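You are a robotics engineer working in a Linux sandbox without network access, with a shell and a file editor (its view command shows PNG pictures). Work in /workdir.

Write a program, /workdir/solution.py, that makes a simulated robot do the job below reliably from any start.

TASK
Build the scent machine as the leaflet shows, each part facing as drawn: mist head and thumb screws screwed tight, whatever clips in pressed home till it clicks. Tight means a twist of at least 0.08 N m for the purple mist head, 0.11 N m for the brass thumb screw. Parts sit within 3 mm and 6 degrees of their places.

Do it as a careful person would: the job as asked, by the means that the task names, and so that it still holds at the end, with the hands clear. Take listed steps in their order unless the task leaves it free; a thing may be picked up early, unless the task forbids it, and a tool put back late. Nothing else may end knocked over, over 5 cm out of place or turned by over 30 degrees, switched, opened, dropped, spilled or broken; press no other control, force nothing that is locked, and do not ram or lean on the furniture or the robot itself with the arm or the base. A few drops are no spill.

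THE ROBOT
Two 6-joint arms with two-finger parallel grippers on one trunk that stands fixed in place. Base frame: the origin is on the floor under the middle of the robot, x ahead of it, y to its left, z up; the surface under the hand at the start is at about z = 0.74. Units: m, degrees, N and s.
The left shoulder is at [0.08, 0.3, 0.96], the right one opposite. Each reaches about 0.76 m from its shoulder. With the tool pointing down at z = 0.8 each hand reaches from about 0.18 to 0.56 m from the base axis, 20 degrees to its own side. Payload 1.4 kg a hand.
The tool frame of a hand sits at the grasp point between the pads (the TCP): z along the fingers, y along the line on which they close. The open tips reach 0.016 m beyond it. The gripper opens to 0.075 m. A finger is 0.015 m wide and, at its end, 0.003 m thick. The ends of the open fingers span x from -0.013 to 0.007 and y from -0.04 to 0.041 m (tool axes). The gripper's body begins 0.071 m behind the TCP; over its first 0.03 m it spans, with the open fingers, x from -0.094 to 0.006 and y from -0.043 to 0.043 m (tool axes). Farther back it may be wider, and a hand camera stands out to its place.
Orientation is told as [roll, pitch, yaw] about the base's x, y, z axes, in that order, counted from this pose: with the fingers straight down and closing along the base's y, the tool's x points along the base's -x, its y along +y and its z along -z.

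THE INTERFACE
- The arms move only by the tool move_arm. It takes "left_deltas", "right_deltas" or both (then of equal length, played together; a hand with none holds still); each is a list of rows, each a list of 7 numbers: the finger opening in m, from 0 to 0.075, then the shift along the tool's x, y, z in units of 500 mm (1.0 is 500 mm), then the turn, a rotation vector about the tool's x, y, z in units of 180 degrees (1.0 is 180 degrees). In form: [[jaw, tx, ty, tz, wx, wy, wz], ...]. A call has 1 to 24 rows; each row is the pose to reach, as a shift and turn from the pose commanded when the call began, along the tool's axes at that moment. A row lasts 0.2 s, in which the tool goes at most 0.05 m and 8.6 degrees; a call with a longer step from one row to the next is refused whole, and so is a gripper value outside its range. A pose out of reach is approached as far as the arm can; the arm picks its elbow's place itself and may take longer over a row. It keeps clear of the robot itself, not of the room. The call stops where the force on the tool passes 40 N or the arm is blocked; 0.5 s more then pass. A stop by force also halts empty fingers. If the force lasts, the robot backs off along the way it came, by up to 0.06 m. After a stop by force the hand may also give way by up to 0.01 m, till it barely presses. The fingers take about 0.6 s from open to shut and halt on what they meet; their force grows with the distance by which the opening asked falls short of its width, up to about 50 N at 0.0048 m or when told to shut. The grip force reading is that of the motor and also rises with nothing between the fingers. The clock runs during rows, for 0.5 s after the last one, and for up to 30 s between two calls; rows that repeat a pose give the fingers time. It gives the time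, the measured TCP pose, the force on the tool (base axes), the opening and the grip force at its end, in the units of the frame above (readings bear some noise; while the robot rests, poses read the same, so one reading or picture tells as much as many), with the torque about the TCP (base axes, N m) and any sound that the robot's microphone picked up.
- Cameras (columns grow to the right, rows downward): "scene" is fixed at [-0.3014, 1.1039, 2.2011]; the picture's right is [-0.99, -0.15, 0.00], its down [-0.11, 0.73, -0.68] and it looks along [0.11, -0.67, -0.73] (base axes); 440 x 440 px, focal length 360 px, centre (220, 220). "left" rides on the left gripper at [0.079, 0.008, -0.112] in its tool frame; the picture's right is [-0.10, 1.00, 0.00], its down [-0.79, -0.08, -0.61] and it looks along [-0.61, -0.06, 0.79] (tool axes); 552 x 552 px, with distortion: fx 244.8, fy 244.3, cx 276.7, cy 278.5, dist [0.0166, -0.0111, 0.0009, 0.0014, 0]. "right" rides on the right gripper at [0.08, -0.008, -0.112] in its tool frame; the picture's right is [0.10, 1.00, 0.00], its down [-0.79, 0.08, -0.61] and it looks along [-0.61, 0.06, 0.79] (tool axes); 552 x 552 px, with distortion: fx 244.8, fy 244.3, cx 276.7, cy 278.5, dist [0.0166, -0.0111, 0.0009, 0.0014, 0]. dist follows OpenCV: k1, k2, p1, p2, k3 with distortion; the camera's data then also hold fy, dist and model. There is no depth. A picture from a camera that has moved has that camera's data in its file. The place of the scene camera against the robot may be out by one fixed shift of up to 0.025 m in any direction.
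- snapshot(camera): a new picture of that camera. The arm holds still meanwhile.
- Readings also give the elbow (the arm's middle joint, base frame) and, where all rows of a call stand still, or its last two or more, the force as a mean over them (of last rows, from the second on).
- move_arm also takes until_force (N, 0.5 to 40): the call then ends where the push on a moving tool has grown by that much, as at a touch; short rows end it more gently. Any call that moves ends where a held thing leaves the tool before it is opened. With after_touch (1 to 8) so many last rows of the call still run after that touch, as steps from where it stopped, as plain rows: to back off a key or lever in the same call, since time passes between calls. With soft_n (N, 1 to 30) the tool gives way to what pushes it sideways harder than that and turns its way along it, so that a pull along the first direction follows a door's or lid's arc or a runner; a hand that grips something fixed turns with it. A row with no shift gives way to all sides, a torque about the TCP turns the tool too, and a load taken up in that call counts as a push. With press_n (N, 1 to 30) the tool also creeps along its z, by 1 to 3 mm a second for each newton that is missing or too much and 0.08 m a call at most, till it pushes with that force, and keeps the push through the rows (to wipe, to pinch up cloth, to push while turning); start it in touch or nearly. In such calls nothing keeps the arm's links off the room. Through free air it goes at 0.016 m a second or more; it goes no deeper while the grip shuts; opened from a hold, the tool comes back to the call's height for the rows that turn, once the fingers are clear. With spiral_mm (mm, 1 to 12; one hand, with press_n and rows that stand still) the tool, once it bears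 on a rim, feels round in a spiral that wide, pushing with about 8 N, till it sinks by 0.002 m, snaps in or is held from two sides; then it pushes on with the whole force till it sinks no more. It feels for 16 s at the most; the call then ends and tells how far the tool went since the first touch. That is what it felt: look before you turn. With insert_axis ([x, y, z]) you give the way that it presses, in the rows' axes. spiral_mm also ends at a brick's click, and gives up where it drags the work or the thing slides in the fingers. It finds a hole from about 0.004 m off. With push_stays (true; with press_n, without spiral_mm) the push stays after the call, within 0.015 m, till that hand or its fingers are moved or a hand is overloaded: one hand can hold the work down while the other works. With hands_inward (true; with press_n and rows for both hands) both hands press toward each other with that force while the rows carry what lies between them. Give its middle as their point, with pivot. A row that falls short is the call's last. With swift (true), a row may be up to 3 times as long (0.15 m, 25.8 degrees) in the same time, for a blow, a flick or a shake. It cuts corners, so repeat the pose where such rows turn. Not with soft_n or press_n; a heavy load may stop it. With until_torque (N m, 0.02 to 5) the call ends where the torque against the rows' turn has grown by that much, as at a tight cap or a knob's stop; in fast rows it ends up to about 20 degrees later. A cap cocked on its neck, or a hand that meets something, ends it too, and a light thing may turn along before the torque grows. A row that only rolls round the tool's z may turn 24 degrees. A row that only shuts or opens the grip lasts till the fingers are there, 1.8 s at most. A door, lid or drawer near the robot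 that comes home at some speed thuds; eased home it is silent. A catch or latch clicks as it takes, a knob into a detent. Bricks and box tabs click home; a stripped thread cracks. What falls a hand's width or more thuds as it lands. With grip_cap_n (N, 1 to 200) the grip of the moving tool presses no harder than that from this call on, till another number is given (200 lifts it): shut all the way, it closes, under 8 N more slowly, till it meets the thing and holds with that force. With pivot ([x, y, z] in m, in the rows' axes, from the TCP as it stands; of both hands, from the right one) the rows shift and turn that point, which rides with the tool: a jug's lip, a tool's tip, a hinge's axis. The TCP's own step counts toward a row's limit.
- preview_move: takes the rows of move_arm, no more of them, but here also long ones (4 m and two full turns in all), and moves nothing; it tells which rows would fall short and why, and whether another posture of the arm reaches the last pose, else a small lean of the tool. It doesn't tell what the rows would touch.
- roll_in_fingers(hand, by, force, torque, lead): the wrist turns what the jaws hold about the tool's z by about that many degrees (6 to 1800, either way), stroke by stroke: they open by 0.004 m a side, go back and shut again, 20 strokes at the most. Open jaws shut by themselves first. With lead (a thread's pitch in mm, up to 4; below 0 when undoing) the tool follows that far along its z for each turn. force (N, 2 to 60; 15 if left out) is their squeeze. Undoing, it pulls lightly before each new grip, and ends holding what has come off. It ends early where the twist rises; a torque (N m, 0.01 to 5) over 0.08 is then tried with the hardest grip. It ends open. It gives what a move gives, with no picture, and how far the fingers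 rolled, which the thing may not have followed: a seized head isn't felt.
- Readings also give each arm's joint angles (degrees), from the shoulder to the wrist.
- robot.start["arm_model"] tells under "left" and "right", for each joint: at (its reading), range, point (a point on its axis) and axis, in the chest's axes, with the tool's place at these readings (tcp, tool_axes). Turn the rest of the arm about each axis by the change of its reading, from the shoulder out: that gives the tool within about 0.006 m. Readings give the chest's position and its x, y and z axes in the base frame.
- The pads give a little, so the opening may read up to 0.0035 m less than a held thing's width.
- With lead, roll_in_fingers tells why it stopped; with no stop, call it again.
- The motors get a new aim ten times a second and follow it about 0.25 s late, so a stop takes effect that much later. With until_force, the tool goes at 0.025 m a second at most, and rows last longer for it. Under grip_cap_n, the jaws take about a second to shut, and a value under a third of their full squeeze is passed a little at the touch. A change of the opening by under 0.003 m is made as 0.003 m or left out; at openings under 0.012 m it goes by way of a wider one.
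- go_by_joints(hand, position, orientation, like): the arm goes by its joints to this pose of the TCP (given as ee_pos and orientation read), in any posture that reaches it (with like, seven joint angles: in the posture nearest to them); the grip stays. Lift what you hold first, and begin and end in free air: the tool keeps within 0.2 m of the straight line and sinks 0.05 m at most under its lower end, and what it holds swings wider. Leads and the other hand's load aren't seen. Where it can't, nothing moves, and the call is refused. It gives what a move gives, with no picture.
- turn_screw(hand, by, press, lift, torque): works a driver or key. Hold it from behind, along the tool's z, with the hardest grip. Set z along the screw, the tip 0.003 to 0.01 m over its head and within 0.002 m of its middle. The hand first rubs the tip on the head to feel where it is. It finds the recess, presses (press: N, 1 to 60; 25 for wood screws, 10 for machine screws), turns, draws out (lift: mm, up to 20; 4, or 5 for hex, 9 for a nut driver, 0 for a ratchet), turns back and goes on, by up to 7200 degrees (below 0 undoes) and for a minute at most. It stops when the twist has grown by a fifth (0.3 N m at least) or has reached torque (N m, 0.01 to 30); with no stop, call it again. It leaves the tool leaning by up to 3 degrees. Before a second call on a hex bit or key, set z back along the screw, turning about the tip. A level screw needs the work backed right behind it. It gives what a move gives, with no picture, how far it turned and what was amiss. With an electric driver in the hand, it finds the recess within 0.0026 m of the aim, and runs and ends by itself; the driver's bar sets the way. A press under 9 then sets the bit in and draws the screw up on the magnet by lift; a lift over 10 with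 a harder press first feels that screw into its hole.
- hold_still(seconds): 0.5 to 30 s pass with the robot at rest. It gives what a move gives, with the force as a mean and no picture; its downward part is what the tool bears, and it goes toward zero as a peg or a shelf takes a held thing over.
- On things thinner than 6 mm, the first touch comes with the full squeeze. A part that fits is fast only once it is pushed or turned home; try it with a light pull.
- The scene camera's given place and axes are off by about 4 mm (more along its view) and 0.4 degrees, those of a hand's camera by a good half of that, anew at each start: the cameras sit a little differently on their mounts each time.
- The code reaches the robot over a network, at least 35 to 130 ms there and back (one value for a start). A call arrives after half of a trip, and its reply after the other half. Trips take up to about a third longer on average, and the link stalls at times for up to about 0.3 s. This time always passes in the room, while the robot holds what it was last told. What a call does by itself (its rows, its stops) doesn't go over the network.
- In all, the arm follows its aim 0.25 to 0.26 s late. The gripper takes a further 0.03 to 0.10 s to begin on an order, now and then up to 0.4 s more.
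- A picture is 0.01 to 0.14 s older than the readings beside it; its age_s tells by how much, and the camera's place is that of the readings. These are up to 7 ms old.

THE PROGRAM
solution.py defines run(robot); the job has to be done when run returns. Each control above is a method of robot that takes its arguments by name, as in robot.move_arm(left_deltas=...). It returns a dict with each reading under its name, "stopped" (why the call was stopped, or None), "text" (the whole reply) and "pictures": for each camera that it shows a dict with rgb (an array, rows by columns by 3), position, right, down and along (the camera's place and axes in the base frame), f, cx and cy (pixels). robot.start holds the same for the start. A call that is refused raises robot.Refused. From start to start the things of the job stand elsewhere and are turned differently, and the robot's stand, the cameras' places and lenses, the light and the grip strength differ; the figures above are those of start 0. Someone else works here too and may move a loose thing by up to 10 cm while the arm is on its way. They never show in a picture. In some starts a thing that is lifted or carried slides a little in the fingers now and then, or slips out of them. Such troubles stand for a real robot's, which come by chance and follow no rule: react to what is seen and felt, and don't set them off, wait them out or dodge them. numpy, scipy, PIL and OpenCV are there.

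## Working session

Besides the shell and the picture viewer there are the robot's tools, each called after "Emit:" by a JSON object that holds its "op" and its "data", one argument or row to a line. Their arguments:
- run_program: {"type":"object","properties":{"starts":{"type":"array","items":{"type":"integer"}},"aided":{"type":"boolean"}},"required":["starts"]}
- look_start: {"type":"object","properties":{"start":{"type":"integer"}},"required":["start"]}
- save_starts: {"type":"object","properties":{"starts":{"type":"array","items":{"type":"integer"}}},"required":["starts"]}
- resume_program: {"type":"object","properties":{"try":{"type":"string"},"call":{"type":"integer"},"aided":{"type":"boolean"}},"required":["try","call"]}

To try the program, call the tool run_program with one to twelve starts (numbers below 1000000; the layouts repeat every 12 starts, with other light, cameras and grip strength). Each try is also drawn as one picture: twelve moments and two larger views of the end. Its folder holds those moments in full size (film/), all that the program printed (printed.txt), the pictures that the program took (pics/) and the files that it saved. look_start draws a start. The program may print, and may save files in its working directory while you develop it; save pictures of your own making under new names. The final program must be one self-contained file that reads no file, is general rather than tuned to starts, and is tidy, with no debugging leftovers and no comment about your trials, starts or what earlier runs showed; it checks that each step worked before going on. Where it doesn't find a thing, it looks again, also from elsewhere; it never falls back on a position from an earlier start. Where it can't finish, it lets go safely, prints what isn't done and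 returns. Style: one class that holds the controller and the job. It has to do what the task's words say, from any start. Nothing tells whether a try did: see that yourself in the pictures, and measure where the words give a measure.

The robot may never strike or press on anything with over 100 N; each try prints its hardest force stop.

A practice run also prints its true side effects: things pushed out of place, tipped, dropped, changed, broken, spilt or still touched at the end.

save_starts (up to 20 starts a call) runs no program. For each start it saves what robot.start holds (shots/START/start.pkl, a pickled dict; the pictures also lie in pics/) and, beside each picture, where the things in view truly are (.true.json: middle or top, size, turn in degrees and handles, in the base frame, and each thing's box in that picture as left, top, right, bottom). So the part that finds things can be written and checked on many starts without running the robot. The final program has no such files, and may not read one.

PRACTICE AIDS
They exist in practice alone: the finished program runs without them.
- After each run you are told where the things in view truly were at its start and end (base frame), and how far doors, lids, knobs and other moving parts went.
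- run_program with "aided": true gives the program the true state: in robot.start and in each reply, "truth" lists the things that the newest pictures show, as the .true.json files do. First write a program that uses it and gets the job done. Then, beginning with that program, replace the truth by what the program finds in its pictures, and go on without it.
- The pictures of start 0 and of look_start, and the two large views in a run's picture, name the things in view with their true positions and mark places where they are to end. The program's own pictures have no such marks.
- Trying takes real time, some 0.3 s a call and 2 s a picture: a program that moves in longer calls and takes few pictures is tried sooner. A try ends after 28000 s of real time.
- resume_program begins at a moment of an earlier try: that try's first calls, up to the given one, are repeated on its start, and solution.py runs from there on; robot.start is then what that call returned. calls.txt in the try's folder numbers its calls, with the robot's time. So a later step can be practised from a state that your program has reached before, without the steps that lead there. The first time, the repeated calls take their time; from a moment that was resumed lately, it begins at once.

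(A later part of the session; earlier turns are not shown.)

```bash
cd /workdir; cat src/f_grasp.py src/m_class.py src/o_move.py
```

```text
# ---------------------------------------------------------------- the leaflet, and ways to hold its parts


def step_of(kind, x, y, z, rim, rest=0.0, drop=0.0, tip=0.0, clips=False, pushes=0, twist=0.0, pitch=0.0):
    """A part's place on the chassis, and how it is fastened: by a clip, or by a thread and that twist in N m.

    rim, rest and drop are heights above that place: where the part first meets its seat, where
    it lies till it is fastened, and from where it may be let go. A part that has a snug pocket
    is tipped by that angle to find it. One that clips is pushed so many times while it is still
    held, and only then left to the fingertips.
    """
    return SimpleNamespace(kind=kind, place=at(x, y, z), rim=rim, rest=rest, drop=drop, tip=tip, clips=clips,
                           pushes=pushes, twist=twist, pitch=pitch)


STEPS = [step_of("cell", -74.9, y, 23.2, 12.5, 6, 5.5, tip=5, clips=True) for y in (-38.25, 38.25, -12.75, 12.75)] + [
    step_of("card", 66, -20, 27, 8.5, 4.5, 3, tip=6, clips=True, pushes=2),
    step_of("strap", -75, 0, 35.5, 7, 1.5, clips=True, pushes=2),
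    step_of("filter", -8, -46, 24, 12, drop=3, tip=6),
    step_of("fan", -8, -22, 24, 12, drop=3, tip=6),
    step_of("bottle", 68, 25, 27, 12, tip=7),
    step_of("pump", -12, 18, 29, 12, tip=8),
    step_of("tube", 68, 25, 35, 38.5, drop=12),
    step_of("bridge", 5, 18, 54, 7, 1, clips=True, pushes=2),
    step_of("mist head", 68, 25, 64, 18.5, 6, 6, twist=0.08, pitch=3),
    step_of("cover", 0, 0, 3, 86, tip=3),
    *(step_of("screw", x, y, 79, 13, 4, 7, twist=0.11, pitch=0.8) for x, y in SCREW_POSTS),
    step_of("wheel", 45, -47, 87, 8, 2.5, 2, clips=True, pushes=4),
    step_of("nozzle", 68, 25, 89, 8.5, 5.5, 1, clips=True, pushes=4),
]
ALL_ROUND = np.arange(0, 360, 10)
ROUND, HALF_TURN = about("z", ALL_ROUND), about("z", [0, 180])
OVER = about("x", [0, 180])
EITHER_WAY = (HALF_TURN[:, None] @ OVER).reshape(-1, 4, 4)
# The turns by which a part may be taken for itself.
SYMMETRY = {kind: ROUND for kind in ("pump", "tube", "mist head", "screw", "wheel", "nozzle")} | {
    "cell": about("x", ALL_ROUND), "strap": HALF_TURN, "filter": EITHER_WAY,
    "fan": np.r_[EITHER_WAY, EITHER_WAY @ about("y", 90)],
    "bottle": ROUND[::9], "bridge": HALF_TURN, "card": ROUND[:1], "cover": ROUND[:1], "chassis": ROUND[:1]}
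# Parts whose top the cameras cannot tell from their other sides, and the turns that they miss.
LOOK_ALIKE = {"strap": OVER, "wheel": OVER, "filter": OVER, "fan": SYMMETRY["fan"]}
# Where a part may be pinched: the closing axis, the width, the point between the pads, and a price.
PINCHES = {
    "cell": [("y", 14.5, (x, 0, 0), abs(x) / 8) for x in (-14, 0, 14)] + [("x", 49.5, (0, 0, 0), 1.5)],
    "card": [("x", 50, (0, 0, z), 0) for z in (-10, 1, 12)] + [("z", 38, (x, 0, 0), 0.5) for x in (-16, 0, 16)],
    "strap": [("x", 16, (0, y, 1), abs(y) / 30) for y in (-25, 0, 25)] + [("z", 10, (0, y, 0), 1) for y in (-25, 25)],
    "fan": [("y", 12, (0, 0, 13), 0), ("x", 40, (0, 0, 12), 0.2), ("x", 40, (0, 0, -12), 0.2)],
    "filter": [("y", 8, (0, 0, 13), 0), ("x", 40, (0, 0, 12), 0.2), ("x", 40, (0, 0, -12), 0.2)],
    "bottle": [("y", 35, (0, 0, 3), 0), ("y", 35, (0, 0, -12), 0.5), ("y", 17.5, (0, 0, 18), 1.5)],
    "pump": [("y", 27, (0, 0, 8), 0), ("y", 27, (0, 0, -14), 0.5), ("z", 50, (0, 0, 0), 2)],
    "tube": [("y", 14, (0, 0, 19.5), 0), ("y", 5.6, (0, 0, 0), 1), ("y", 5.6, (0, 0, -14), 1.2)],
    "bridge": [("y", 14, (x, 0, 0), abs(x) / 30) for x in (-14, 0, 14)]
              + [("z", 14, (x, 0, 0), 0.3) for x in (-16, 0, 16)] + [("x", 50, (0, 0, 0), 0.5)],
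    "mist head": [("y", 30, (0, 0, 2), 0), ("y", 30, (0, 0, -13), 0.3), ("z", 47.4, (0, 0, 0), 2)],
    "screw": [("y", 20, (0, 0, 7), 0), ("y", 4.8, (0, 0, -6), 1), ("z", 11, (0, 7, 6.5), 1.5)],
    "wheel": [("y", 22, (0, 0, 1), 0), ("z", 14, (0, 6, 0), 1)],
    "nozzle": [("y", 22, (0, 0, -3), 0)],
    "cover": [("y", 14.7, (-2, -5, 88), 0), ("x", 59, (-2, -5, 88), 0.5)],
    "chassis": [],
}
KNURLS = {"mist head": (15, 30, 30), "screw": (20, 20, 200)}  # for screwing: the TCP's height, the width, the grip
APPROACH = 28.0  # the last stretch to a part runs along the fingers
SIGHT_LINE = np.linspace([79, 0, -112 - APPROACH], [0, 0, 8], 16)[:-2]  # from the camera, before that stretch
ASIDE = 110.0  # how far to their own sides the hands wait before and after they meet
HANDOVER_PRICE = 3.0
ELBOW_ROOM = 24.0  # parts nearer than this to where the chassis is to stand are set aside first
FOOT = skin([box(230, 135, 0, 0.1, None)], 20)  # points under the chassis
EMPTY = 1.5  # fingers that shut closer than this hold nothing
PAD = -1.5  # the middle of the pads in the tool's x


@lru_cache
def grasps_of(kind):
    """The ways to pinch a part: tool poses in the part's axes, with their widths and prices."""
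    frames = [(at(*point) @ {"x": about("z", 90), "y": np.eye(4), "z": about("x", 90)}[axis], width, price)
              for axis, width, point, price in PINCHES[kind]]
    if kind == "chassis":
        # Off its middle, the chassis swings in the fingers unless they close toward that middle.
        frames = [(at(x, y, z) @ about("z", np.degrees(np.arctan2(y, x)) + skew), width,
                   np.hypot(x, y) / 100 * (2 + abs(skew - 90) / 7))
                  for x, y, z, width in ((22, 18, 36, 12), (-34, 48, 60, 13), (45, -47, 58, 12))
                  for skew in range(0, 180, 15)]
    poses, widths, prices = [], [], []
    for frame, width, price in frames:
        for depth, extra in ((2, 0), (7, 0.1), (11, 0.4), (13, 1.2)):
            T = (frame @ about("y", ALL_ROUND)[:, None] @ HALF_TURN @ at(-PAD, 0, -depth)).reshape(-1, 4, 4)
            near, far = hand_points(width + 3)
            T = T[depth_in(SHAPES[kind], apply(T, near[::2])).max(1) < -0.5]
            T = T[depth_in(SHAPES[kind], apply(T, far[far[:, 2] > -70][::2])).max(1) < -1.5]
            poses, widths, prices = poses + list(T), widths + [width] * len(T), prices + [price + extra] * len(T)
    return SimpleNamespace(poses=np.array(poses), widths=np.array(widths), prices=np.array(prices))


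@lru_cache
def meeting_poses(hand):
    """Poses over the middle of the table in which a hand may hold something out to the other one."""
    *pose, spin = (a.ravel() for a in np.meshgrid((400, 460, 520), (-50, 0, 50), (150, 190, 230), np.arange(-150, -20, 20),
                                                  np.arange(15, 110, 15), np.arange(0, 360, 15)))
    return hand_pose(hand, *pose) @ about("z", spin)


def way_to_meet(hand, T, count):
    """So many poses on the way by which a hand leaves a meeting at T: back along the fingers, then to its own side."""
    return np.array([at(y=SIDE[hand] * y) @ T @ at(z=-APPROACH - 12) for y in np.linspace(0, ASIDE, count)])


def beside_chassis(T, part):
    """The gap between a part and the chassis at each pose."""
    return (np.abs(apply(inv(T) @ part.T, part.shape.corners)[..., :2]) - [115, 67.5]).max(-1).min(-1)
# ---------------------------------------------------------------- the controller and the job


# Poses for a first look, as x, y (to the hand's own side), z, yaw and pitch.
OVERVIEW = [(370, 470, 220, 10, 20), (470, 380, 200, 75, 10), (545, 320, 190, 0, 25), (380, 290, 235, 0, 15),
            (450, 280, 200, -75, 10), (500, 90, 200, -15, 22), (370, 120, 215, -25, 12), (420, 110, 170, -70, 30)]
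WHOLE_TABLE = [(x, y) for x in (375, 505, 635) for y in np.arange(-585, 600, 130)]
HEADROOM = 55  # kept free on the way, for parts that lie where they are not expected


def hand_pose(hand, x, y, z, yaw, pitch):
    return at(x, SIDE[hand] * y, z) @ about("z", SIDE[hand] * yaw) @ about("y", -pitch) @ DOWN


def parking_pose(hand):
    return hand_pose(hand, 220, 430, 260, 20, 0)


def thing_of(kind):
    """T is a thing's pose, if known, place its pose on the chassis once it is in, and tries where it was reached for."""
    return SimpleNamespace(kind=kind, shape=SHAPES[kind], turns=SYMMETRY.get(kind), T=None, place=None, tries=[], misfits=0)


class Trouble(Exception):
    """A step did not work out."""


class ScentMachineBuilder:
    """Finds the parts with the hand cameras and puts the machine together."""

    def __init__(self, robot):
        self.robot, self.reading = robot, robot.start
        self.rng = np.random.default_rng(0)
        self.errors = {hand: np.zeros(18) for hand in SIDE}
        self.drift = {hand: np.eye(4) for hand in SIDE}  # what the last picture showed beyond the errors
        self.sag = {hand: np.zeros(6) for hand in SIDE}  # how far the joints give under a heavy load
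        self.gain = {hand: np.ones(3) for hand in SIDE}
        self.aim = {hand: self.read_pose(hand) for hand in SIDE}  # the pose last commanded
        self.jaw = {hand: JAW_OPEN for hand in SIDE}
        self.mount = {}
        for hand in SIDE:
            picture = robot.start["pictures"][hand]
            camera = at(*(1000 * np.array(picture["position"]) - [0, 0, TABLE_HEIGHT]))
            axes = np.array([picture["right"], picture["down"], picture["along"]])
            camera[:3, :3] = Rotation.from_matrix(axes.T).as_matrix()
            self.mount[hand] = inv(self.aim[hand]) @ camera
        self.held, self.parked, self.together = dict.fromkeys(SIDE), dict.fromkeys(SIDE, False), False
        self.large = {kind: thing_of(kind) for kind in ("chassis", "cover", "fittings tray", "parts tray", "leaflet")}
        self.parts = [thing_of(step.kind) for step in STEPS if step.kind != "cover"]
        self.chassis, self.cover = self.large["chassis"], self.large["cover"]
        self.chassis.place, self.stand = np.eye(4), np.eye(4)
        self.marks = []  # the things by which the cameras find their places
        self.table, self.last_room, self.machine_known, self.clicks = None, (None, None), True, 0

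    # ------------------------------------------------------------ readings

    def read_pose(self, hand):
        T = at(*(1000 * np.array(self.reading[hand + "_ee_pos"]) - [0, 0, TABLE_HEIGHT]))
        T[:3, :3] = Rotation.from_euler("xyz", self.reading[hand + "_orientation"], degrees=True).as_matrix()
        return T @ DOWN

    def joints(self, hand):
        return inverse(hand, self.read_pose(hand))[0]

    def tool(self, hand):
        return self.drift[hand] @ true_pose(hand, self.errors[hand], self.joints(hand))

    def opening(self, hand):
        return 1000 * self.reading[hand + "_gripper_width"]

    # ------------------------------------------------------------ moving

    def reach(self, hand, T):
        """The joint readings that bring the tool to T, and the room left to the limits."""
        return joints_for(hand, self.errors[hand], inv(self.drift[hand]) @ T)

    def command(self, hand, T, give=0.0):
        """The pose to ask for so that the tool gets to T, or as near as it can, where the joints give that much."""
        return forward(hand, nearest_joints(hand, forward(hand, self.reach(hand, T)[0] + self.sag[hand] + give)))

    def trail(self, hand):
        """By how much each joint falls short of its command."""
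        return inverse(hand, self.aim[hand])[0] - self.joints(hand)

    def took(self, hand, pose):
        """Notes a command that the robot has carried out, and any click that it heard meanwhile."""
        self.aim[hand] = pose
        self.clicks += any(sound in self.reading["text"].partition("heard")[2] for sound in ("snap", "click"))

    def go_to(self, hand, pose):
        """Commands a pose outright, by the joints; tells whether the robot took it."""
        try:
            self.reading = self.robot.go_by_joints(
                hand=hand, position=((pose[:3, 3] + [0, 0, TABLE_HEIGHT]) / 1000).tolist(),
                orientation=Rotation.from_matrix((pose @ DOWN)[:3, :3]).as_euler("xyz", degrees=True).tolist(),
                like=list(self.reading[hand + "_joint angles"]))
        except self.robot.Refused:
            return False
        self.took(hand, pose)
        return True

    def relax(self, hand, sink=0.0):
        """Takes the command, which a push or a stop leaves unknown, back to where the tool is."""
        for lift in (-sink, 2, 8):
            q = nearest_joints(hand, at(z=lift) @ self.read_pose(hand)) + self.sag[hand]
            if self.go_to(hand, forward(hand, nearest_joints(hand, forward(hand, q)))):
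                return
        raise Trouble("the %s arm does not take its commands" % hand)

    def send(self, hand, poses, **options):
        """One call of move_arm through these commanded poses, or as near them as the arm gets."""
        poses = forward(hand, nearest_joints(hand, poses))
        steps = step_between(np.eye(4), inv(self.aim[hand]) @ poses)
        rows = np.c_[np.full(len(steps), self.jaw[hand] / 1000), steps[:, :3] / 500, steps[:, 3:] / 180]
        try:
            self.reading = self.robot.move_arm(**{hand + "_deltas": rows.tolist()}, **options)
        except self.robot.Refused as refusal:
            raise Trouble("a move of the %s hand was refused (%s)" % (hand, refusal))
        self.took(hand, poses[-1])

    def play(self, hand, poses, jaw=None, slack=1.0, **options):
        """Runs through commanded poses, one a row; slack tells how much more than usual the tool may trail them."""
        self.jaw[hand] = self.jaw[hand] if jaw is None else min(jaw, JAW_OPEN)
        poses = np.r_[stepped(self.aim[hand], poses[0], 48, 8)[:-1], poses]
        for k in range(0, len(poses), 24):
            self.send(hand, poses[k:k + 24], **options)
            behind = np.max(apart(self.aim[hand], self.read_pose(hand)) / np.array([45, 10]))
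            if self.reading["stopped"] or "out of reach" in self.reading["text"] or behind > slack:
                self.note("behind", apart(self.aim[hand], self.read_pose(hand)), self.joints(hand), self.trail(hand))  #DBG
                raise Trouble("the %s hand did not get through its move (%s)" % (hand, self.reading["stopped"]))

    def lean(self, hand, poses, forces, point):
        """Takes the tool through these poses while a point, given in its axes, bears down with these forces."""
        poses = self.command(hand, poses, np.outer(forces, joint_give(hand, self.joints(hand), point)))
        self.play(hand, np.r_[stepped(self.aim[hand], poses[0], 10, 3), poses[1:]], slack=1 + np.max(forces) / 5)

    def slide(self, hand, T, step=8.0, jaw=None, **options):
        """Moves the tool straight to T, by so many mm a row."""
        self.play(hand, stepped(self.aim[hand], self.command(hand, T), step, min(step / 2, 7)), jaw, **options)

    def set_jaw(self, hand, jaw, **options):
        self.play(hand, np.array([self.aim[hand]] * 2), jaw, **options)

    def room(self, *left_out):
        """The relief of all known things but these, widened by several radii."""
        things = self.others(*left_out, *self.held.values())
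        key = [thing.T.tobytes() for thing in things]
        if key != self.last_room[0]:
            relief = relief_of(things)
            self.last_room = key, {radius: widened(relief, radius) for radius in (1, 3, 5, 6, 8, 12)}
        return self.last_room[1]

    def moving_points(self, hand):
        """Points on the gripper and on what it holds, in the tool's axes."""
        near, far = hand_points(max(self.opening(hand), self.jaw[hand]))
        part = self.held[hand]
        return np.r_[near[::5], far, apply(part.grip, hull_points(part.kind)) if part else near[:0]]

    def travel(self, hand, T, jaw=None):
        """Takes the tool to T by the lowest way that clears everything on the table."""
        if not self.parked[OTHER[hand]] and not self.together:
            self.park(OTHER[hand])
        self.jaw[hand] = self.jaw[hand] if jaw is None else min(jaw, JAW_OPEN)
        self.drift[hand], self.parked[hand] = np.eye(4), False
        if self.held[hand]:
            self.held[hand].views = []
        relief, points = np.maximum(self.room()[12], HEADROOM), self.moving_points(hand)
        start, goal = self.aim[hand], self.command(hand, T)
        line = forward(hand, np.linspace(inverse(hand, start)[0], inverse(hand, goal)[0], 50))

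        def lifted(poses, level):
            q = nearest_joints(hand, at(z=np.maximum(level - poses[..., 2, 3], 0)) @ poses)
            return q, forward(hand, q)

        def clearance(q):
            return gap_over(relief, apply(true_pose(hand, self.errors[hand], q - self.sag[hand]), points))

        for level in np.arange(line[:, 2, 3].min(), 400, 15):
            q, cruise = lifted(line, level)
            if clearance(q).min() > 18 + 15 * self.sag[hand].any():
                break
        else:
            raise Trouble("there is no free way for the %s hand" % hand)
        pace = (28, 5) if self.held[hand] else (45, 7.3)
        up, down = (lifted(end, np.linspace(end[2, 3], level, 20))[1] for end in (start, goal))
        legs = np.r_[start[None], up], np.r_[up[-1:], cruise], np.r_[down[::-1], goal[None]]
        rows = [thinned(leg, *pace) for leg in legs if np.max(apart(leg[0], leg)) > 0.01]
        self.play(hand, np.concatenate([np.r_[leg, leg[-1:]] for leg in rows] + [goal[None]]))

    def park(self, hand):
        """Takes a hand out of the way, beside the table."""
        self.parked[OTHER[hand]], other = True, self.parked[OTHER[hand]]
        try:
            self.travel(hand, parking_pose(hand))
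        finally:
            self.parked[OTHER[hand]] = other
        self.parked[hand] = True

    def viewpoint(self, hand, point, taken, distance, part):
        """A hand's pose for a close look at a point, from another side than the views taken; None if there is none."""
        yaw, pitch, far = (a.ravel() for a in np.meshgrid(np.arange(0, 360, 15), (0, 15, 30, 42), (1, 1.2, 1.5)))
        T = at(*point) @ about("z", yaw) @ about("y", -pitch) @ DOWN
        T = T @ at(*-apply(self.mount[hand], np.outer(far * distance, unit(np.array([0, -0.42, 1])))).T)
        q, spare = joints_for(hand, self.errors[hand], T)
        eyes = (T @ self.mount[hand])[:, :3, 3]
        cost = (3 * far + np.abs(pitch - 28) / 40 + np.abs(q - self.joints(hand)).max(1) / 150
                + 0.3 * np.maximum(8 - spare, 0) + 0.3 * self.rng.random(len(T)))
        for view in taken:
            cost += 5 * np.maximum(unit(eyes - point) @ unit(view.T[:3, 3] - point) - 0.6, 0)
        for thing in self.others(part):
            run = cast(thing.shape, apply(inv(thing.T), eyes), unit(point - eyes) @ thing.T[:3, :3])[0]
            cost += 4 * (run < norm(point - eyes, axis=1) - 12)
        relief = np.maximum(self.room()[12], HEADROOM)
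        clear = gap_over(relief, apply(T, np.concatenate(hand_points(JAW_OPEN, 2)))) > 22
        cost[~clear | (spare < 2)] = np.inf
        return T[cost.argmin()] if np.isfinite(cost.min()) else None

    def view_from(self, hand):
        view = self.snap(hand)
        self.mask_fingers(view)
        return view

    def look(self, hand):
        """A view from where the hand is, corrected by the landmarks in it."""
        view = self.view_from(hand)
        self.drift[hand] = self.anchor(view) @ self.drift[hand]
        return view

    def look_at(self, point, taken=(), distance=160.0, part=None):
        """A list of one close view of a point, or an empty one where no hand gets there."""
        for hand in sorted(SIDE, key=lambda hand: -SIDE[hand] * point[1]):
            T = self.viewpoint(hand, point, taken, distance, part)
            if T is not None:
                self.travel(hand, T, JAW_OPEN)
                return [self.look(hand)]
        return []
```

```bash
cd /workdir; cat src/n_see.py src/p_survey.py
```

```text
    # ------------------------------------------------------------ looking

    def others(self, *left_out):
        """All things whose place is known, but for these."""
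        return [t for t in (*self.large.values(), *self.parts) if t.T is not None and all(t is not u for u in left_out)]

    def snap(self, hand):
        picture = self.robot.snapshot(camera=hand)["pictures"][hand]
        gain = table_gain(picture["rgb"])
        if gain is not None:
            self.gain[hand] = gain
        view = make_view(picture, self.gain[hand], self.tool(hand) @ self.mount[hand])
        view.hand, view.q, view.jaw = hand, self.joints(hand), self.opening(hand)
        for holder, part in self.held.items():
            if part:
                part.T = self.tool(holder) @ part.grip
                if holder != hand:
                    view.screens = [SimpleNamespace(shape=solid(finger_pieces(part.width), 20), T=self.tool(holder))]
        return view

    def mask_fingers(self, view):
        view.free &= 1 - outline_mask(view, finger_pieces(view.jaw), view.T @ inv(self.mount[view.hand]), 2)

    def fit_mount(self, hand, views):
        """Finds how the camera truly sits on the hand, from the outline of the open fingers."""
        for view in views:
            view.T = self.mount[hand]
        pairs = [(view, solid(finger_pieces(view.jaw, 4)), np.eye(4), []) for view in views]
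        for _, shape, _, _ in pairs:
            shape.sharp[:] = False
        fits = [fit_edges(pairs, at(*start), spread(2, 0.25), (6, 4, 3, 2, 1.5, 1.5), np.eye(4))
                for start in ((0, 0, 0), (2, 2, 0), (2, -2, 0), (-2, 2, 0), (-2, -2, 0))]
        best = max(fits, key=lambda fit: fit.support)
        self.mount[hand] = inv(best.T) @ self.mount[hand]
        self.note("mount", hand, best.support, step_between(np.eye(4), best.T))  #DBG

    def place_cameras(self, views):
        for view in views:
            view.T = true_pose(view.hand, self.errors[view.hand], view.q) @ self.mount[view.hand]

    def sight(self, thing, view, T, doubt):
        """Fits a large thing, believed within about doubt mm of T, in a single view."""
        starts, reaches = [T], (3, 2, 2, 1.5)
        if doubt > 3:
            cov = spread([0.7, 0.7, 0.35], [0.06, 0.06, 0.14]) * doubt ** 2
            tried, scores = climb(partial(likeness, [view], thing.shape), np.array([T] * 4), cov, self.rng, 6)
            starts = tried[np.argsort(-scores)[:2]] if doubt > 10 else [T, tried[scores.argmax()]]
            reaches = (9, 7, 5, 4, 3, 2, 1.5)
        pairs = [(view, thing.shape, np.eye(4), self.others(thing))]
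        fit = max((fit_edges(pairs, start, spread(doubt, doubt / 5), reaches, T) for start in starts),
                  key=lambda f: f.support)
        cov = 2 * inv(fit.information + 1e-4 * np.eye(6)) + carried(spread(0.7, 0.12), view.T, T[:3, 3])
        return SimpleNamespace(thing=thing, hand=view.hand, q=view.q, T=fit.T, seen=inv(view.T) @ fit.T, cov=cov,
                               support=fit.support, count=fit.count)

    def showing(self, thing, T, views):
        """The views that show much of a thing at T, the best first."""
        points = apply(T, thing.shape.points[::7])
        share = [in_sight(v, points, self.others(thing)).mean() for v in views]
        merit = [s / norm(v.T[:3, 3] - T[:3, 3]) for s, v in zip(share, views)]
        return [views[k] for k in np.argsort(merit)[::-1] if share[k] > 0.3]

    def find_large(self, thing, views, doubt):
        """Searches the table for the chassis, the cover, the leaflet or a tray; tells whether it was found."""
        x, y, yaw = (a.ravel() for a in np.mgrid[320:760:25, -540:541:25, -180:180 if thing.kind == "chassis" else 0:15])
        T = at(x + 350 * (thing.kind == "leaflet"), y, TRAY_FLOOR * (thing.kind == "cover")) @ about("z", yaw)
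        rest = [without(view, self.others(thing)) for view in views]
        scores, starts = likeness(rest[::2], thing.shape, T), []
        if thing.kind == "fittings tray" and self.cover.T is not None:
            scores[apart(T, self.cover.T)[0] < 200] = -1
        for _ in range(3):
            starts.append(T[scores.argmax()])
            scores[apart(T, starts[-1])[0] < 120] = -1
        score = partial(likeness, rest, thing.shape)
        starts, scores = climb(score, np.array(starts), spread([14, 14, 0], [0, 0, 7]), self.rng, 6)
        if thing.kind == "leaflet":
            thing.T = starts[scores.argmax()] if scores.max() > 0.25 else None
            return thing.T is not None
        turns = about("z", np.arange(0, 360, 90 if "tray" in thing.kind else 180))
        best, thing.T = 0.0, None

        def try_out(poses, doubt):
            nonlocal best
            shown = self.showing(thing, poses[0], views)[:4]
            for T in poses:
                fits = [self.sight(thing, view, T, doubt) for view in shown]
                merits = [fit.count * max(fit.support - 0.45, 0) for fit in fits]
                self.note("large", thing.kind, T[:2, 3], np.array([f.support for f in fits]), sum(merits))  #DBG
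                if sum(merits) > best:
                    best, thing.T = sum(merits), levelled(fits[np.argmax(merits)].T, T[2, 3])

        for start in starts[scores > 0.7 * scores.max()]:
            try_out(start @ turns, doubt)
        if thing.kind == "parts tray" and self.cover.T is not None:
            try_out([levelled(self.cover.T @ COVER_TO_TRAY, 0)], doubt)
        if thing.T is not None:
            try_out(thing.T @ turns, doubt / 2)
        return thing.T is not None

    def calibrate_arms(self, views):
        """Finds the large things, and from them how far the arms' readings are off."""
        def take(marks, doubt):
            found = [self.sight(t, view, t.T, doubt) for t in marks for view in self.showing(t, t.T, views)]
            self.note("sight", np.array([s.support for s in found]))  #DBG
            return [s for s in found if s.support > max(0.5, 0.72 * max(s.support for s in found))]

        sightings = []
        for thing in self.large.values():
            doubt = 7 if sightings else 20
            if self.find_large(thing, views, doubt) and thing.kind in LANDMARKS:
                sightings += take([thing], doubt)
                if sightings:
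                    self.errors = calibrate(self.errors, sightings, self.mount)
                    self.place_cameras(views)
        self.marks = [thing for thing in self.others() if thing.kind in LANDMARKS]
        sightings = take(self.marks, 2)
        if sightings:
            self.errors = calibrate(self.errors, sightings, self.mount)
            self.place_cameras(views)
        for view in views:
            self.anchor(view)

    def ground(self, *left_out):
        """What loose parts may rest on."""
        relief = relief_of(t for t in self.others(*left_out) if t.kind != "leaflet")
        return SimpleNamespace(relief=relief, wide=widened(relief, 2), narrow=widened(relief, -3))

    def find_table(self, views):
        """Outlines the table top."""
        points = np.stack(np.broadcast_arrays(*np.mgrid[200:900:10, -780:781:10], 0), -1)
        votes, weights = 0.0, 0.4
        for view in views:
            pixels = project(view, points)[0]
            weight = pick_pixels(view.free, pixels)
            votes += weight * colour_table()[pick_pixels(view.codes, pixels), COLOUR_INDEX["table"]]
            weights += weight
        top = cv2.morphologyEx((votes / weights > 0.5).astype("u1"), cv2.MORPH_OPEN, np.ones((3, 3)))
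        corners = np.concatenate([points[top > 0]] + [apply(t.T, t.shape.corners) for t in self.marks])
        self.table = np.zeros(MAP_SIZE, "u1")
        cv2.fillConvexPoly(self.table, cv2.convexHull((corners[:, :2] - MAP_CORNER)[:, ::-1].astype("i4")), 1)

    def seeing(self, point, views, part, count=5):
        """The nearest views that have a point in sight."""
        others = self.others(part)
        around = point + np.array([(0, 0, 4), (12, 0, 4), (-12, 0, 4), (0, 12, 4), (0, -12, 4)])
        views = sorted(views, key=lambda view: norm(view.T[:3, 3] - point))
        return list(islice((view for view in views if in_sight(view, around, others).mean() > 0.5), count))

    def judge(self, part, views, T, cov, prior=None):
        """Fits a part's edges, starting at T, and rates the result by edges and colours together."""
        others = [t for t in self.others(part) if apart(t.T, T)[0] < t.shape.radius + 150]
        pairs = [(view, part.shape, np.eye(4), others) for view in views]
        fit = fit_edges(pairs, T, cov, prior=prior, slack=0.2 if views[0].T is views[-1].T else 0.8)
        fit.likeness = likeness(views, part.shape, fit.T[None], others)[0]
        fit.merit = fit.support + min(0.6 * fit.likeness, 0.6 * fit.support + 0.1)
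        return fit

    def refit(self, part, views, T, cov):
        """The best of several fits of a part that is believed at T with this covariance."""
        def surprise(poses):
            off = step_between(T, poses)
            return 0.006 * (off @ inv(cov) * off).sum(-1)

        coloured = climb(lambda poses: likeness(views, part.shape, poses) - surprise(poses),
                         np.array([T] * 3), cov, self.rng, 6)[0]
        drawn = nudged(T, self.rng.multivariate_normal(np.zeros(6), cov, 6))
        fits = [self.judge(part, views, start, cov, T) for start in (T, *coloured, *drawn)]
        return max(fits, key=lambda fit: fit.merit - surprise(fit.T))

    def fit_about(self, part, views, point, ground):
        """The resting pose in which a part best explains what the views show around a point of its colour."""
        def score(T):
            return likeness(views, part.shape, T) - 0.03 * unrest(ground, part.kind, T)

        def best_of(turns, count, cov, rounds):
            turns = np.repeat(turns, 1 + 300 // len(turns), 0)
            within = self.rng.normal(size=(len(turns), 3)) * (1 + 0.3 * np.abs(part.shape.corners).max(0))
            T = at(*point) @ turns @ at(*(within - colour_middle(part.shape)).T)
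            for _ in range(2):
                T = at(*np.outer(-ray / ray[2], np.clip(gap_over(ground.narrow, apply(T, hull)), -25, 25))) @ T
            return climb(score, T[np.argsort(-score(T))[:count]], cov, self.rng, rounds, 20)

        def tried(T, cov):
            fit = self.judge(part, views, T, cov)
            fit.merit -= 0.03 * unrest(ground, part.kind, fit.T)
            fit.rank = fit.merit - oddness(part.kind, fit.T)
            return fit

        ray = unit(np.sum([unit(view.T[:3, 3] - point) for view in views], 0) + [0, 0, 0.3])
        hull, yaws, far = hull_points(part.kind), about("z", np.arange(0, 360, 10)), 1 + part.shape.radius / 8
        square = [best_of(yaws @ turn, 4, spread([far, far, 1], [0, 0, 10]), 5) for turn in RESTING[part.kind]]
        top = max(scores.max() for _, scores in square)
        if top < 0.06:
            return None
        turns = nudged(np.eye(4), np.c_[np.zeros((900, 3)), Rotation.random(900, self.rng).as_rotvec(True)])
        T, scores = best_of(turns, 8, spread([4, 4, 3], 14), 4)
        T = np.r_[T, [poses[scores.argmax()] for poses, scores in square]]
        T, scores = climb(score, T, spread(2, 8), self.rng, 5, 24)
        flat, free = spread([3, 3, 1.5], [1, 1, 8]), spread([3, 3, 2], 8)
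        fits = [tried(T[k], free) for k in np.argsort(-scores)[:4]]
        fits += [tried(poses[k], flat) for n, (poses, scores) in enumerate(square)
                 for k in np.argsort(-scores)[:2] if scores[k] > 0.6 * top or n == 0]
        if part.kind == "nozzle":
            fits.append(tried(at(*point[:2], height(ground.narrow, point) + 9.5), flat))
        best = max(fits, key=lambda fit: fit.rank)
        if best.merit > 0.4:
            starts = nudged(best.T, np.outer([0, 0, 0, 90, 180, 270], [0, 0, 0, 0, 0, 1]))
            starts = np.r_[starts[3:], at(z=[-4, -8, -12]) @ best.T,
                           climb(score, starts, spread([far, far, 2], [3, 3, 8]), self.rng, 6, 30)[0]]
            fits += [tried(T, spread([3, 3, 2], 5)) for T in starts]
        return max(fits, key=lambda fit: fit.rank)

    def search(self, parts, views, ruled_out):
        """Searches the views for parts whose place is not known, the most striking colours first."""
        grid = np.stack(np.mgrid[260:820:4, -700:700:4], -1)
        ground = self.ground()
        heights = height(ground.narrow, grid)[..., None] + np.array([7.0, 18, 31, 43])
        points = np.stack(np.broadcast_arrays(grid[..., :1], grid[..., 1:], heights), -1).astype("f4")
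        inside = height(widened(self.table, 6), grid)[..., None]
        boards = [t for t in self.others() if t.kind == "leaflet"]
        views = [without(view, boards) for view in views]
        bulky, spots = [t for t in self.others() if t.kind in HEAVY], []
        for view in views:
            pixels, depth = project(view, points)
            spots.append((pixel_index(view.free, pixels), (1e5 / np.maximum(depth, 200) ** 2).astype("f2"),
                          np.float32(0.3) + np.float32(0.7) * without(view, bulky).free))
        for kind in sorted({part.kind for part in parts}, key=list(SHAPES).index):
            wanted, colour = [part for part in parts if part.kind == kind], main_colour(SHAPES[kind])
            rest = [without(view, self.others(), CONFUSED.get(colour, [colour])) for view in views]
            votes, weights = 0.0, 1.0
            for view, (k, weight, open_ground) in zip(rest, spots):
                weight = weight * view.free.take(k)
                votes, weights = votes + weight * (signs_of(kind, view) * open_ground).take(k), weights + weight
            blur = 0.3 if kind == "nozzle" else min(SHAPES[kind].radius / 20, 1.5)
            votes = cv2.GaussianBlur((votes / weights).astype("f4"), (0, 0), blur) * inside
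            found, ground = [], self.ground()
            for _ in range(len(wanted) + 11):
                k = np.unravel_index(votes.argmax(), votes.shape)
                if votes[k] < 0.04 or sum(fit.merit > SURE for fit in found) >= len(wanted):
                    break
                point, shown, vote = points[k].astype(float), self.seeing(points[k], rest, wanted[0]), votes[k]
                self.note("vote", votes[k])  #DBG
                votes[norm(grid - point[:2], axis=-1) < 18] = 0
                fit = self.fit_about(wanted[0], shown, point, ground) if shown else None
                self.note("spot", kind, point, len(shown), fit and (fit.T[:3, 3], round(fit.support, 2), round(fit.likeness, 2)))  #DBG
                known = [other.T for other in found] + [T for what, T in ruled_out if what == kind]
                if fit and fit.merit > POSSIBLE and all(apart(fit.T, T)[0] > 10 for T in known):
                    fit.T, fit.rank = right_way_up(kind, shown, fit.T), fit.rank + vote / 2
                    found.append(fit)
                    near = (norm(grid - fit.T[:2, 3], axis=-1) < 70) & (fit.merit > LIKELY)
                    near[near] = (depth_in(SHAPES[kind], apply(inv(fit.T), points[near])) > -8).any(-1)
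                    votes[near] = 0
                    if len(wanted) > 1 and fit.merit > LIKELY:
                        rest = [without(view, [SimpleNamespace(shape=SHAPES[kind], T=fit.T)]) for view in rest]
            for part, fit in zip(wanted, sorted(found, key=lambda fit: -fit.rank)):
                part.T, part.merit = fit.T, fit.merit
                part.fit = fit  #DBG

    def anchor(self, view):
        """Corrects a view's pose by the things that stand still; gives the correction."""
        tool = view.T @ inv(self.mount[view.hand])
        pairs = [(view, t.shape, inv(tool) @ t.T, self.others(t)) for t in self.marks]
        fit = fit_edges(pairs, tool, spread(1.2, 0.25), (4, 3, 2, 1.5))
        correction = tool @ inv(fit.T) if fit.support > 0.45 and fit.count > 80 else np.eye(4)
        view.T = correction @ view.T
        self.note("anchor", view.hand, fit.support, fit.count, step_between(tool, correction @ tool))  #DBG
        return correction

    def note(self, *words):  #DBG
        pass  #DBG
    def picture(self, *words):  #DBG
        pass  #DBG
    def save(self, *words):  #DBG
        pass  #DBG
    def true(self, *words):  #DBG
        pass  #DBG


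    # ------------------------------------------------------------ finding things

    def overview(self, lift):
        """Pictures of the whole table from well above it."""
        views = []
        for hand in SIDE:
            for x, y, z, yaw, pitch in OVERVIEW:
                self.travel(hand, hand_pose(hand, x, y, z + lift, yaw, pitch), JAW_OPEN)
                views.append(self.snap(hand))
        return views

    def sweep(self, spots, earlier=()):
        """Close views of many spots on the table, from other sides than the earlier ones."""
        views = []
        for side in sorted(SIDE, key=self.parked.get):
            for x, y in sorted((s for s in spots if (s[1] > 0) == (side == "left")), key=lambda s: (abs(s[1]), s[0])):
                point = np.array([x, y, 0.0])
                point[2] = 10 + height(self.room()[1], point)
                if height(self.table, point) and point[2] < 130:
                    near = [view for view in (*earlier, *views) if norm(view.point - point) < 200]
                    for view in self.look_at(point, near, 175):
                        view.point = point
                        views.append(view)
        return views

    def take_stock(self):
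        """Finds the large things, calibrates the arms on them and finds the parts."""
        for hand in SIDE:
            self.parked[hand] = self.go_to(hand, parking_pose(hand))
        views = self.overview(0)
        for hand in SIDE:
            self.fit_mount(hand, [view for view in views if view.hand == hand][::2])
        for lift in (25, -15, None):
            self.place_cameras(views)
            for view in views:
                self.mask_fingers(view)
            self.calibrate_arms(views)
            if len(self.marks) == len(LANDMARKS) and self.cover.T is not None or lift is None:
                break
            views += self.overview(lift)
        if self.chassis.T is None or self.cover.T is None:
            raise Trouble("the chassis or the cover is not to be seen")
        self.find_table(views)
        close = self.sweep(WHOLE_TABLE)
        self.marks = [thing for thing in self.marks if thing is not self.chassis]
        self.views = views + close  #DBG
        self.save("stock")  #DBG
        self.hunt(self.parts, views, close, SURE)
        if any(part.T is None for part in self.parts):
            close += self.sweep(np.add(WHOLE_TABLE, (-30, 65)), close)
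            self.hunt(self.parts, views, close, SURE)

    def hunt(self, parts, views, close, sure):
        """Searches for those parts that are missing, and adds close views of each find that is not that sure."""
        ruled_out = []
        for _ in range(3):
            missing = [part for part in parts if part.T is None]
            if missing:
                self.search(missing, [*views, *close], ruled_out)
            doubtful = [(part, part.T) for part in missing if part.T is not None and part.merit < sure]
            for part, T in doubtful:
                close += self.examine(part)
                ruled_out += [(part.kind, T)] * (part.T is None)
            if not doubtful:
                return

    def examine(self, part):
        """Takes close views of a part from several sides and gives them; forgets its pose if it is not there."""
        views, point = [], apply(part.T, colour_middle(part.shape)[None])[0]
        for _ in range(4 if part.kind == "bridge" else 2):
            for view in self.look_at(point, views, 150, part):
                view.point = point
                views.append(view)
        if not views:
            part.T = None
            return views
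        colour, ground = main_colour(part.shape), self.ground(part)
        rest = [without(view, self.others(part), CONFUSED.get(colour, [colour])) for view in views]
        fits = [self.refit(part, views, part.T, spread([3, 3, 1.5], 4)), self.fit_about(part, rest, point, ground)]
        self.note("examine", part.kind, [(round(f.merit, 2), round(f.support, 2), step_between(part.T, f.T)) for f in fits if f])  #DBG
        fit = fits[1] if fits[1] and fits[1].rank > fits[0].merit - oddness(part.kind, fits[0].T) - 0.04 else fits[0]
        plain = [without(view, self.others(part)) for view in views] if colour == "brown" else views
        fit.T = right_way_up(part.kind, plain, fit.T, part.T[:3, 2])
        for view in views: self.picture(view, part, fit.T, "examine")  #DBG
        part.merit = fit.merit - 0.1 * min(sum(apart(fit.T, T)[0] < 10 for T in part.tries), 3)
        part.T = fit.T if part.merit > LIKELY else None
        return views

    def locate(self, part):
        """Makes sure where a loose part is, searching ever farther afield if it is not where it was."""
        rounds, views = [WHOLE_TABLE, np.add(WHOLE_TABLE, (-30, 65))], []
        if part.T is not None:
            ring = apply(about("z", np.arange(0, 360, 60)), np.array([[100.0, 0, 0]]))[:, 0]
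            rounds = [[], (part.T[:3, 3] + ring)[:, :2]] + rounds
            views += self.examine(part)
        for spots in rounds:
            if part.T is None:
                views += self.sweep(spots, views)
                self.hunt([part], [], views, np.inf)
        if part.T is None:
            part.tries = []
            raise Trouble("the %s is not to be found" % part.kind)
        part.turns = SYMMETRY[part.kind]
        if part.kind in LOOK_ALIKE and part.T[2, 2] > 0.9:
            part.turns = part.turns[part.turns[:, 2, 2] > 0.9]

    def move_machine(self, T):
        """Notes where the chassis is, with all that is in it."""
        for thing in (self.chassis, self.cover, *self.parts):
            if thing.place is not None:
                thing.T = None if T is None else T @ thing.place

    def base(self):
        """What shows best where the machine is."""
        return self.chassis if self.cover.place is None else self.cover

    def locate_large(self, thing):
        """Makes sure where the chassis or the cover is, and searches the table for it if it has been moved."""
        last, views = thing.T, []
        for _ in range(2):
            views += self.look_at(last[:3, 3] + [0, 0, 0.7 * thing.shape.corners[:, 2].max()], views, 230, thing)
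        seen = max((self.sight(thing, view, last, 7) for view in views), key=lambda s: s.support, default=None)
        self.note("large", thing.kind, seen and (seen.support, step_between(last, seen.T)))  #DBG
        if seen and seen.support > 0.55:
            thing.T = seen.T
        else:
            views += self.overview(20)
            for view in views:
                self.mask_fingers(view)
            if thing.place is not None:
                self.move_machine(None)
            if not self.find_large(thing, views, 10):
                thing.T = last
        if thing.place is not None:
            self.move_machine(levelled(thing.T @ inv(thing.place), 0))
        self.machine_known |= thing is self.base()

    def register(self, hand, doubt=1.0):
        """A view from where the hand is, by which the machine's place is set as this arm finds it."""
        view, base = self.view_from(hand), self.base()
        seen = self.sight(base, view, base.T, doubt)
        for wider in (6, 12):
            if seen.support < 0.55:
                seen = max(seen, self.sight(base, view, base.T, wider), key=lambda seen: seen.support)
        self.note("register", doubt, seen.support, seen.count, step_between(base.T, seen.T))  #DBG
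        if seen.support < 0.49:
            self.picture(view, base, seen.T, "lost")  #DBG
            self.machine_known = False
            raise Trouble("the machine is not where it was")
        level = levelled(seen.T, base.T[2, 3])
        self.drift[hand], view.T = (level @ inv(seen.T) @ T for T in (self.drift[hand], view.T))
        self.move_machine(level @ inv(base.place))
        return view
```

```bash
cd /workdir; cat dev/devrun.py dev/lg.py dev/ins.py dev/zoom.py | head -170; cat solution.py
```

```text
"""development wrapper: logs calls, records pictures, checkpoints"""
import os;os.environ['OMP_NUM_THREADS']='1';os.environ['OPENBLAS_NUM_THREADS']='1'
import sys,pickle,time,traceback,shutil,zlib;sys.path.insert(0,'/workdir/dev')
import main
from main import *
cv2.setNumThreads(1);main.print=lambda *a:None
np.set_printoptions(precision=2,suppress=True,linewidth=200,legacy='1.25')
def fmt(w): return ' '.join('%.2f'%x if isinstance(x,float) else str(x) for x in w).replace('array','')
class Spy:
    def __init__(s,robot,n=0):s.r=robot;s.n=n;s.start=robot.start;s.Refused=robot.Refused;s.log=open('log.txt','a',buffering=1);s.t0=time.time();s.truth=None;s.seen={}
    def __getattr__(s,k):
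        def f(**a):
            s.n+=1;r=getattr(s.r,k)(**a)
            if r.get('truth'):
                s.truth=r['truth']
                for t in s.truth:s.seen[t['name'],tuple(np.round(np.array(t['centre'])*100))]=t
            if k!='snapshot':
                h=a.get('hand') or ('left' if 'left_deltas' in a else 'right')
                extra=[l for l in r['text'].split('\n') if not l.startswith(('clock','left_','right_','chest')) and ('joints allow' not in l or 'reach' in l)]
                s.log.write('#%d t%.0f %s %s %s F%s w%.1f g%.0f %s\n'%(s.n,r['clock'],k,h[0],{x:(len(y) if 'deltas' in x else y) for x,y in a.items() if x not in('hand','insert_axis','position','orientation','like')},r[h+'_force'],r[h+'_gripper_width']*1e3,r[h+'_grip_force'],' | '.join(extra).replace('; the commanded pose is now the measured one','').replace('tool went since the first touch','went')))
            return r
        return f
class Dev(ScentMachineBuilder):
    def note(s,*w):s.robot.log.write('  '+fmt(w)+'\n')
    def snap(s,hand):
        v=super().snap(hand);v.n=s.robot.n;s.note('snap #%d'%v.n,hand);return v
    def picture(s,view,part,T,label):
        import off
        r=min(max(part.shape.radius*1.4,35),130);os.makedirs('c',exist_ok=True)
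        cv2.imwrite('c/%04d_%s.png'%(view.n,label),off.crop(view,T[:3,3],r,[(part.shape,T)],300,'%d %s %s'%(view.n,label,part.kind),s.others(part)))
    def true(s,*kinds):
        from truth import short
        L=[(short(t['name']),np.array(t['centre'])*1e3-[0,0,740],t['yaw'],t['tilt']) for t in s.robot.truth or []]
        C=[at(p[0],p[1],0)@about('z',y) for n,p,y,t in L if n=='chassis']
        for n,p,y,t in L:
            if n in kinds and (n!='cell' or p[2]>24 or len(kinds)>1):
                if C and n!='chassis' and norm(p[:2]-C[0][:2,3])<135:s.note('TRUE(ch)',n,apply(inv(C[0]),p[None])[0],'yaw %.0f tilt %.1f'%((y-step_between(np.eye(4),C[0])[5]+180)%360-180,t))
                elif n=='chassis' or not C:s.note('TRUE',n,p,'yaw %.0f tilt %.1f'%(y,t))
    def save(s,tag):
        d={k:v for k,v in vars(s).items() if k not in('robot','last_room','views') or k=='views' and tag=='stock'};d['reading']={k:v for k,v in s.reading.items() if k!='pictures'}
        A=[*s.large.values(),*s.parts];d['truth']=getattr(s.robot,'seen',None)
        for t in A:t.shape=None
        open('ck_%s.pkl'%tag,'wb').write(zlib.compress(pickle.dumps((s.robot.n,d)),1))
        for t in A:t.shape=SHAPES[t.kind]
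        s.note('CHECKPOINT',tag,'call',s.robot.n,'clock %.0f real %.0f cpu %.0f'%(s.reading['clock'],time.time()-s.robot.t0,time.process_time()))
    def complete(s,step):
        k=[x is step for x in STEPS].index(True);s.save('s%d'%k);s.note('STEP',k,step.kind);super().complete(step);s.note('DONE',k,step.kind)
    def go(s,first=0,last=99):
        try:
            if first<0:s.prepare()
            for step in STEPS[max(first,0):last]:s.complete(step)
            s.save('end');s.stand_clear()
        except Exception:s.note('EXC',traceback.format_exc()[-900:])
def restore(path,robot=None):
    n,d=pickle.loads(zlib.decompress(open(path,'rb').read()));b=Dev.__new__(Dev);vars(b).update(d);b.last_room=(None,None)
    for t in [*b.large.values(),*b.parts]:
        t.shape=SHAPES[t.kind]
        if not hasattr(t,'turns'):t.turns=SYMMETRY.get(t.kind);t.misfits=0
    if robot:b.robot=Spy(robot,n)
    else:b.note=b.picture=lambda *w:None
    return b
"""lg.py run lo hi [regex to skip] : log lines of calls lo..hi, plain moves left out; tiles the crops of that span"""
import sys,glob,re,cv2,numpy as np
d=sorted(glob.glob('/workdir/runs/%s*'%sys.argv[1]))[-1];lo,hi=int(sys.argv[2]),int(sys.argv[3]);n=0
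skip=sys.argv[4] if len(sys.argv)>4 else '^$'
for l in open(d+'/log.txt'):
    l=l.rstrip();m=re.match(r'#(\d+)|  snap #(\d+)',l)
    if m:n=int(m.group(1) or m.group(2))
    if not lo<=n<=hi or l.startswith('  snap') or re.search(skip,l):continue
    if re.match(r"#\d+ t\d+ (move_arm . \{'\w+': \d+\}|go_to.*|go_by_joints . \{\}) F\[[^]]*\] w[-\d.]+ g[-\d]+ *$",l):continue
    l=re.sub(r"'?(left|right)_deltas'?: ",'n',l).replace("'",'').replace('move_arm ','').replace('stopped in row','row').replace('it sank and bears again, or is held from two sides','SANK')
    l=re.sub(r'(\d\.\d)\d+(?=[ \]])',r'\1',l) if '[' in l and not l.startswith('#') and not re.match(r'  (held|before|is_in|register|examine)',l) else l
    print(('' if l.startswith('#') else '%d'%n)+re.sub(r' +',' ',l)[:200])
F=[f for f in sorted(glob.glob(d+'/c/*.png')) if lo<=int(f.split('/')[-1][:4])<=hi][:18]
if F:
    ims=[cv2.imread(f) for f in F];c=min(len(ims),6)
    while len(ims)%c:ims.append(ims[0]*0)
    cv2.imwrite('/workdir/pics/m.png',np.vstack([np.hstack(ims[i:i+c]) for i in range(0,len(ims),c)]))
"""ins.py run [kinds]: each insertion attempt in one line"""
import sys,glob,re
K=sys.argv[2].split(',') if len(sys.argv)>2 else None
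out=[]
for d in sorted(glob.glob('/workdir/runs/%s_*'%sys.argv[1])):
    L=[l.rstrip() for l in open(d+'/log.txt')];cur=None;n=0;kind=''
    for i,l in enumerate(L):
        m=re.match(r'#(\d+)',l)
        if m:n=m.group(1)
        if l.startswith('  STEP'):kind=l.split(None,2)[2];cur=None
        if l.startswith('  TRUE(ch)') and 'settled' in ''.join(L[i-5:i]) and 'is_in' not in ''.join(L[i-4:i]):
            if cur is None or cur['n']!=n:cur=dict(n=n,t=[],ev=[],k=kind,d=d[-2:]);out.append(cur)
            cur['t'].append(re.sub(r' +',' ',l.split(kind)[-1]))
        elif cur is not None:
            if l.startswith('  lift'):cur['ev'].append('%.1f'%list(map(float,re.findall(r'-?\d+\.?\d*',l)))[2])
            if 'spiral' in l:cur['ev'].append('SANK' if 'sank' in l else 'SP-')
            if 'heard' in l:cur['ev'].append(l.split('heard:')[1].split('|')[0].strip())
            if l.startswith('  bear') and l.split()[1]!='7':cur['ev'].append('b'+l.split()[1])
            if l.startswith('  held'):cur['ev'].append('again');cur=None
            elif l.startswith('  is_in'):cur['ev'].append('=> '+re.sub(r' +',' ',l.split(kind)[-1])[:32]);cur=None
            elif l.startswith('  TROUBLE'):cur['ev'].append(l[:50]);cur=None
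for c in sorted(out,key=lambda c:c['k']):
    if not K or c['k'] in K:print(c['d'],c['k'],'#'+c['n'],c['t'][-1],'|',' '.join(c['ev']))
"""zoom.py run call[:u,v[,half]] ... : raw pictures (turned upright), zoomed"""
import sys;sys.path.insert(0,'/workdir/dev')
from raw import *
P=pics(sys.argv[1]);ims=[]
for a in sys.argv[2:]:
    k,_,r=a.partition(':');k=min(P,key=lambda n:abs(n-int(k)));u,v,h=(list(map(int,r.split(',')))+[90])[:3] if r else (276,370,180)
    im=cv2.imread(P[k])[::-1,::-1];im=cv2.getRectSubPix(np.ascontiguousarray(im),(2*h,2*h),(u,v))
    im=cv2.resize((np.clip(im/255*1.15,0,1)**.8*255).astype('u1'),(480,480),interpolation=cv2.INTER_CUBIC);cv2.putText(im,str(k),(3,14),0,.5,(0,255,255),1);ims.append(im)
c=min(len(ims),4)
while len(ims)%c:ims.append(ims[0]*0)
cv2.imwrite('/workdir/pics/m.png',np.vstack([np.hstack(ims[i:i+c]) for i in range(0,len(ims),c)]))
import sys;sys.path.insert(0,'/workdir/dev')
from devrun import *
import inspect,textwrap
def run(robot):
    n=int(os.getcwd().split('start')[-1]);b=Dev(Spy(robot))
    if n in (61,66,68):
        d={};exec(textwrap.dedent(inspect.getsource(ScentMachineBuilder.tighten)).replace("product(SIDE, (0, 6, 12))","product(SIDE, (12,))"),vars(main),d);Dev.tighten=d['tighten']
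    for p in b.parts:
        if (n,p.kind) in ((62,'strap'),(67,'wheel')):p.misfits=1
    b.go(-1,99)
```

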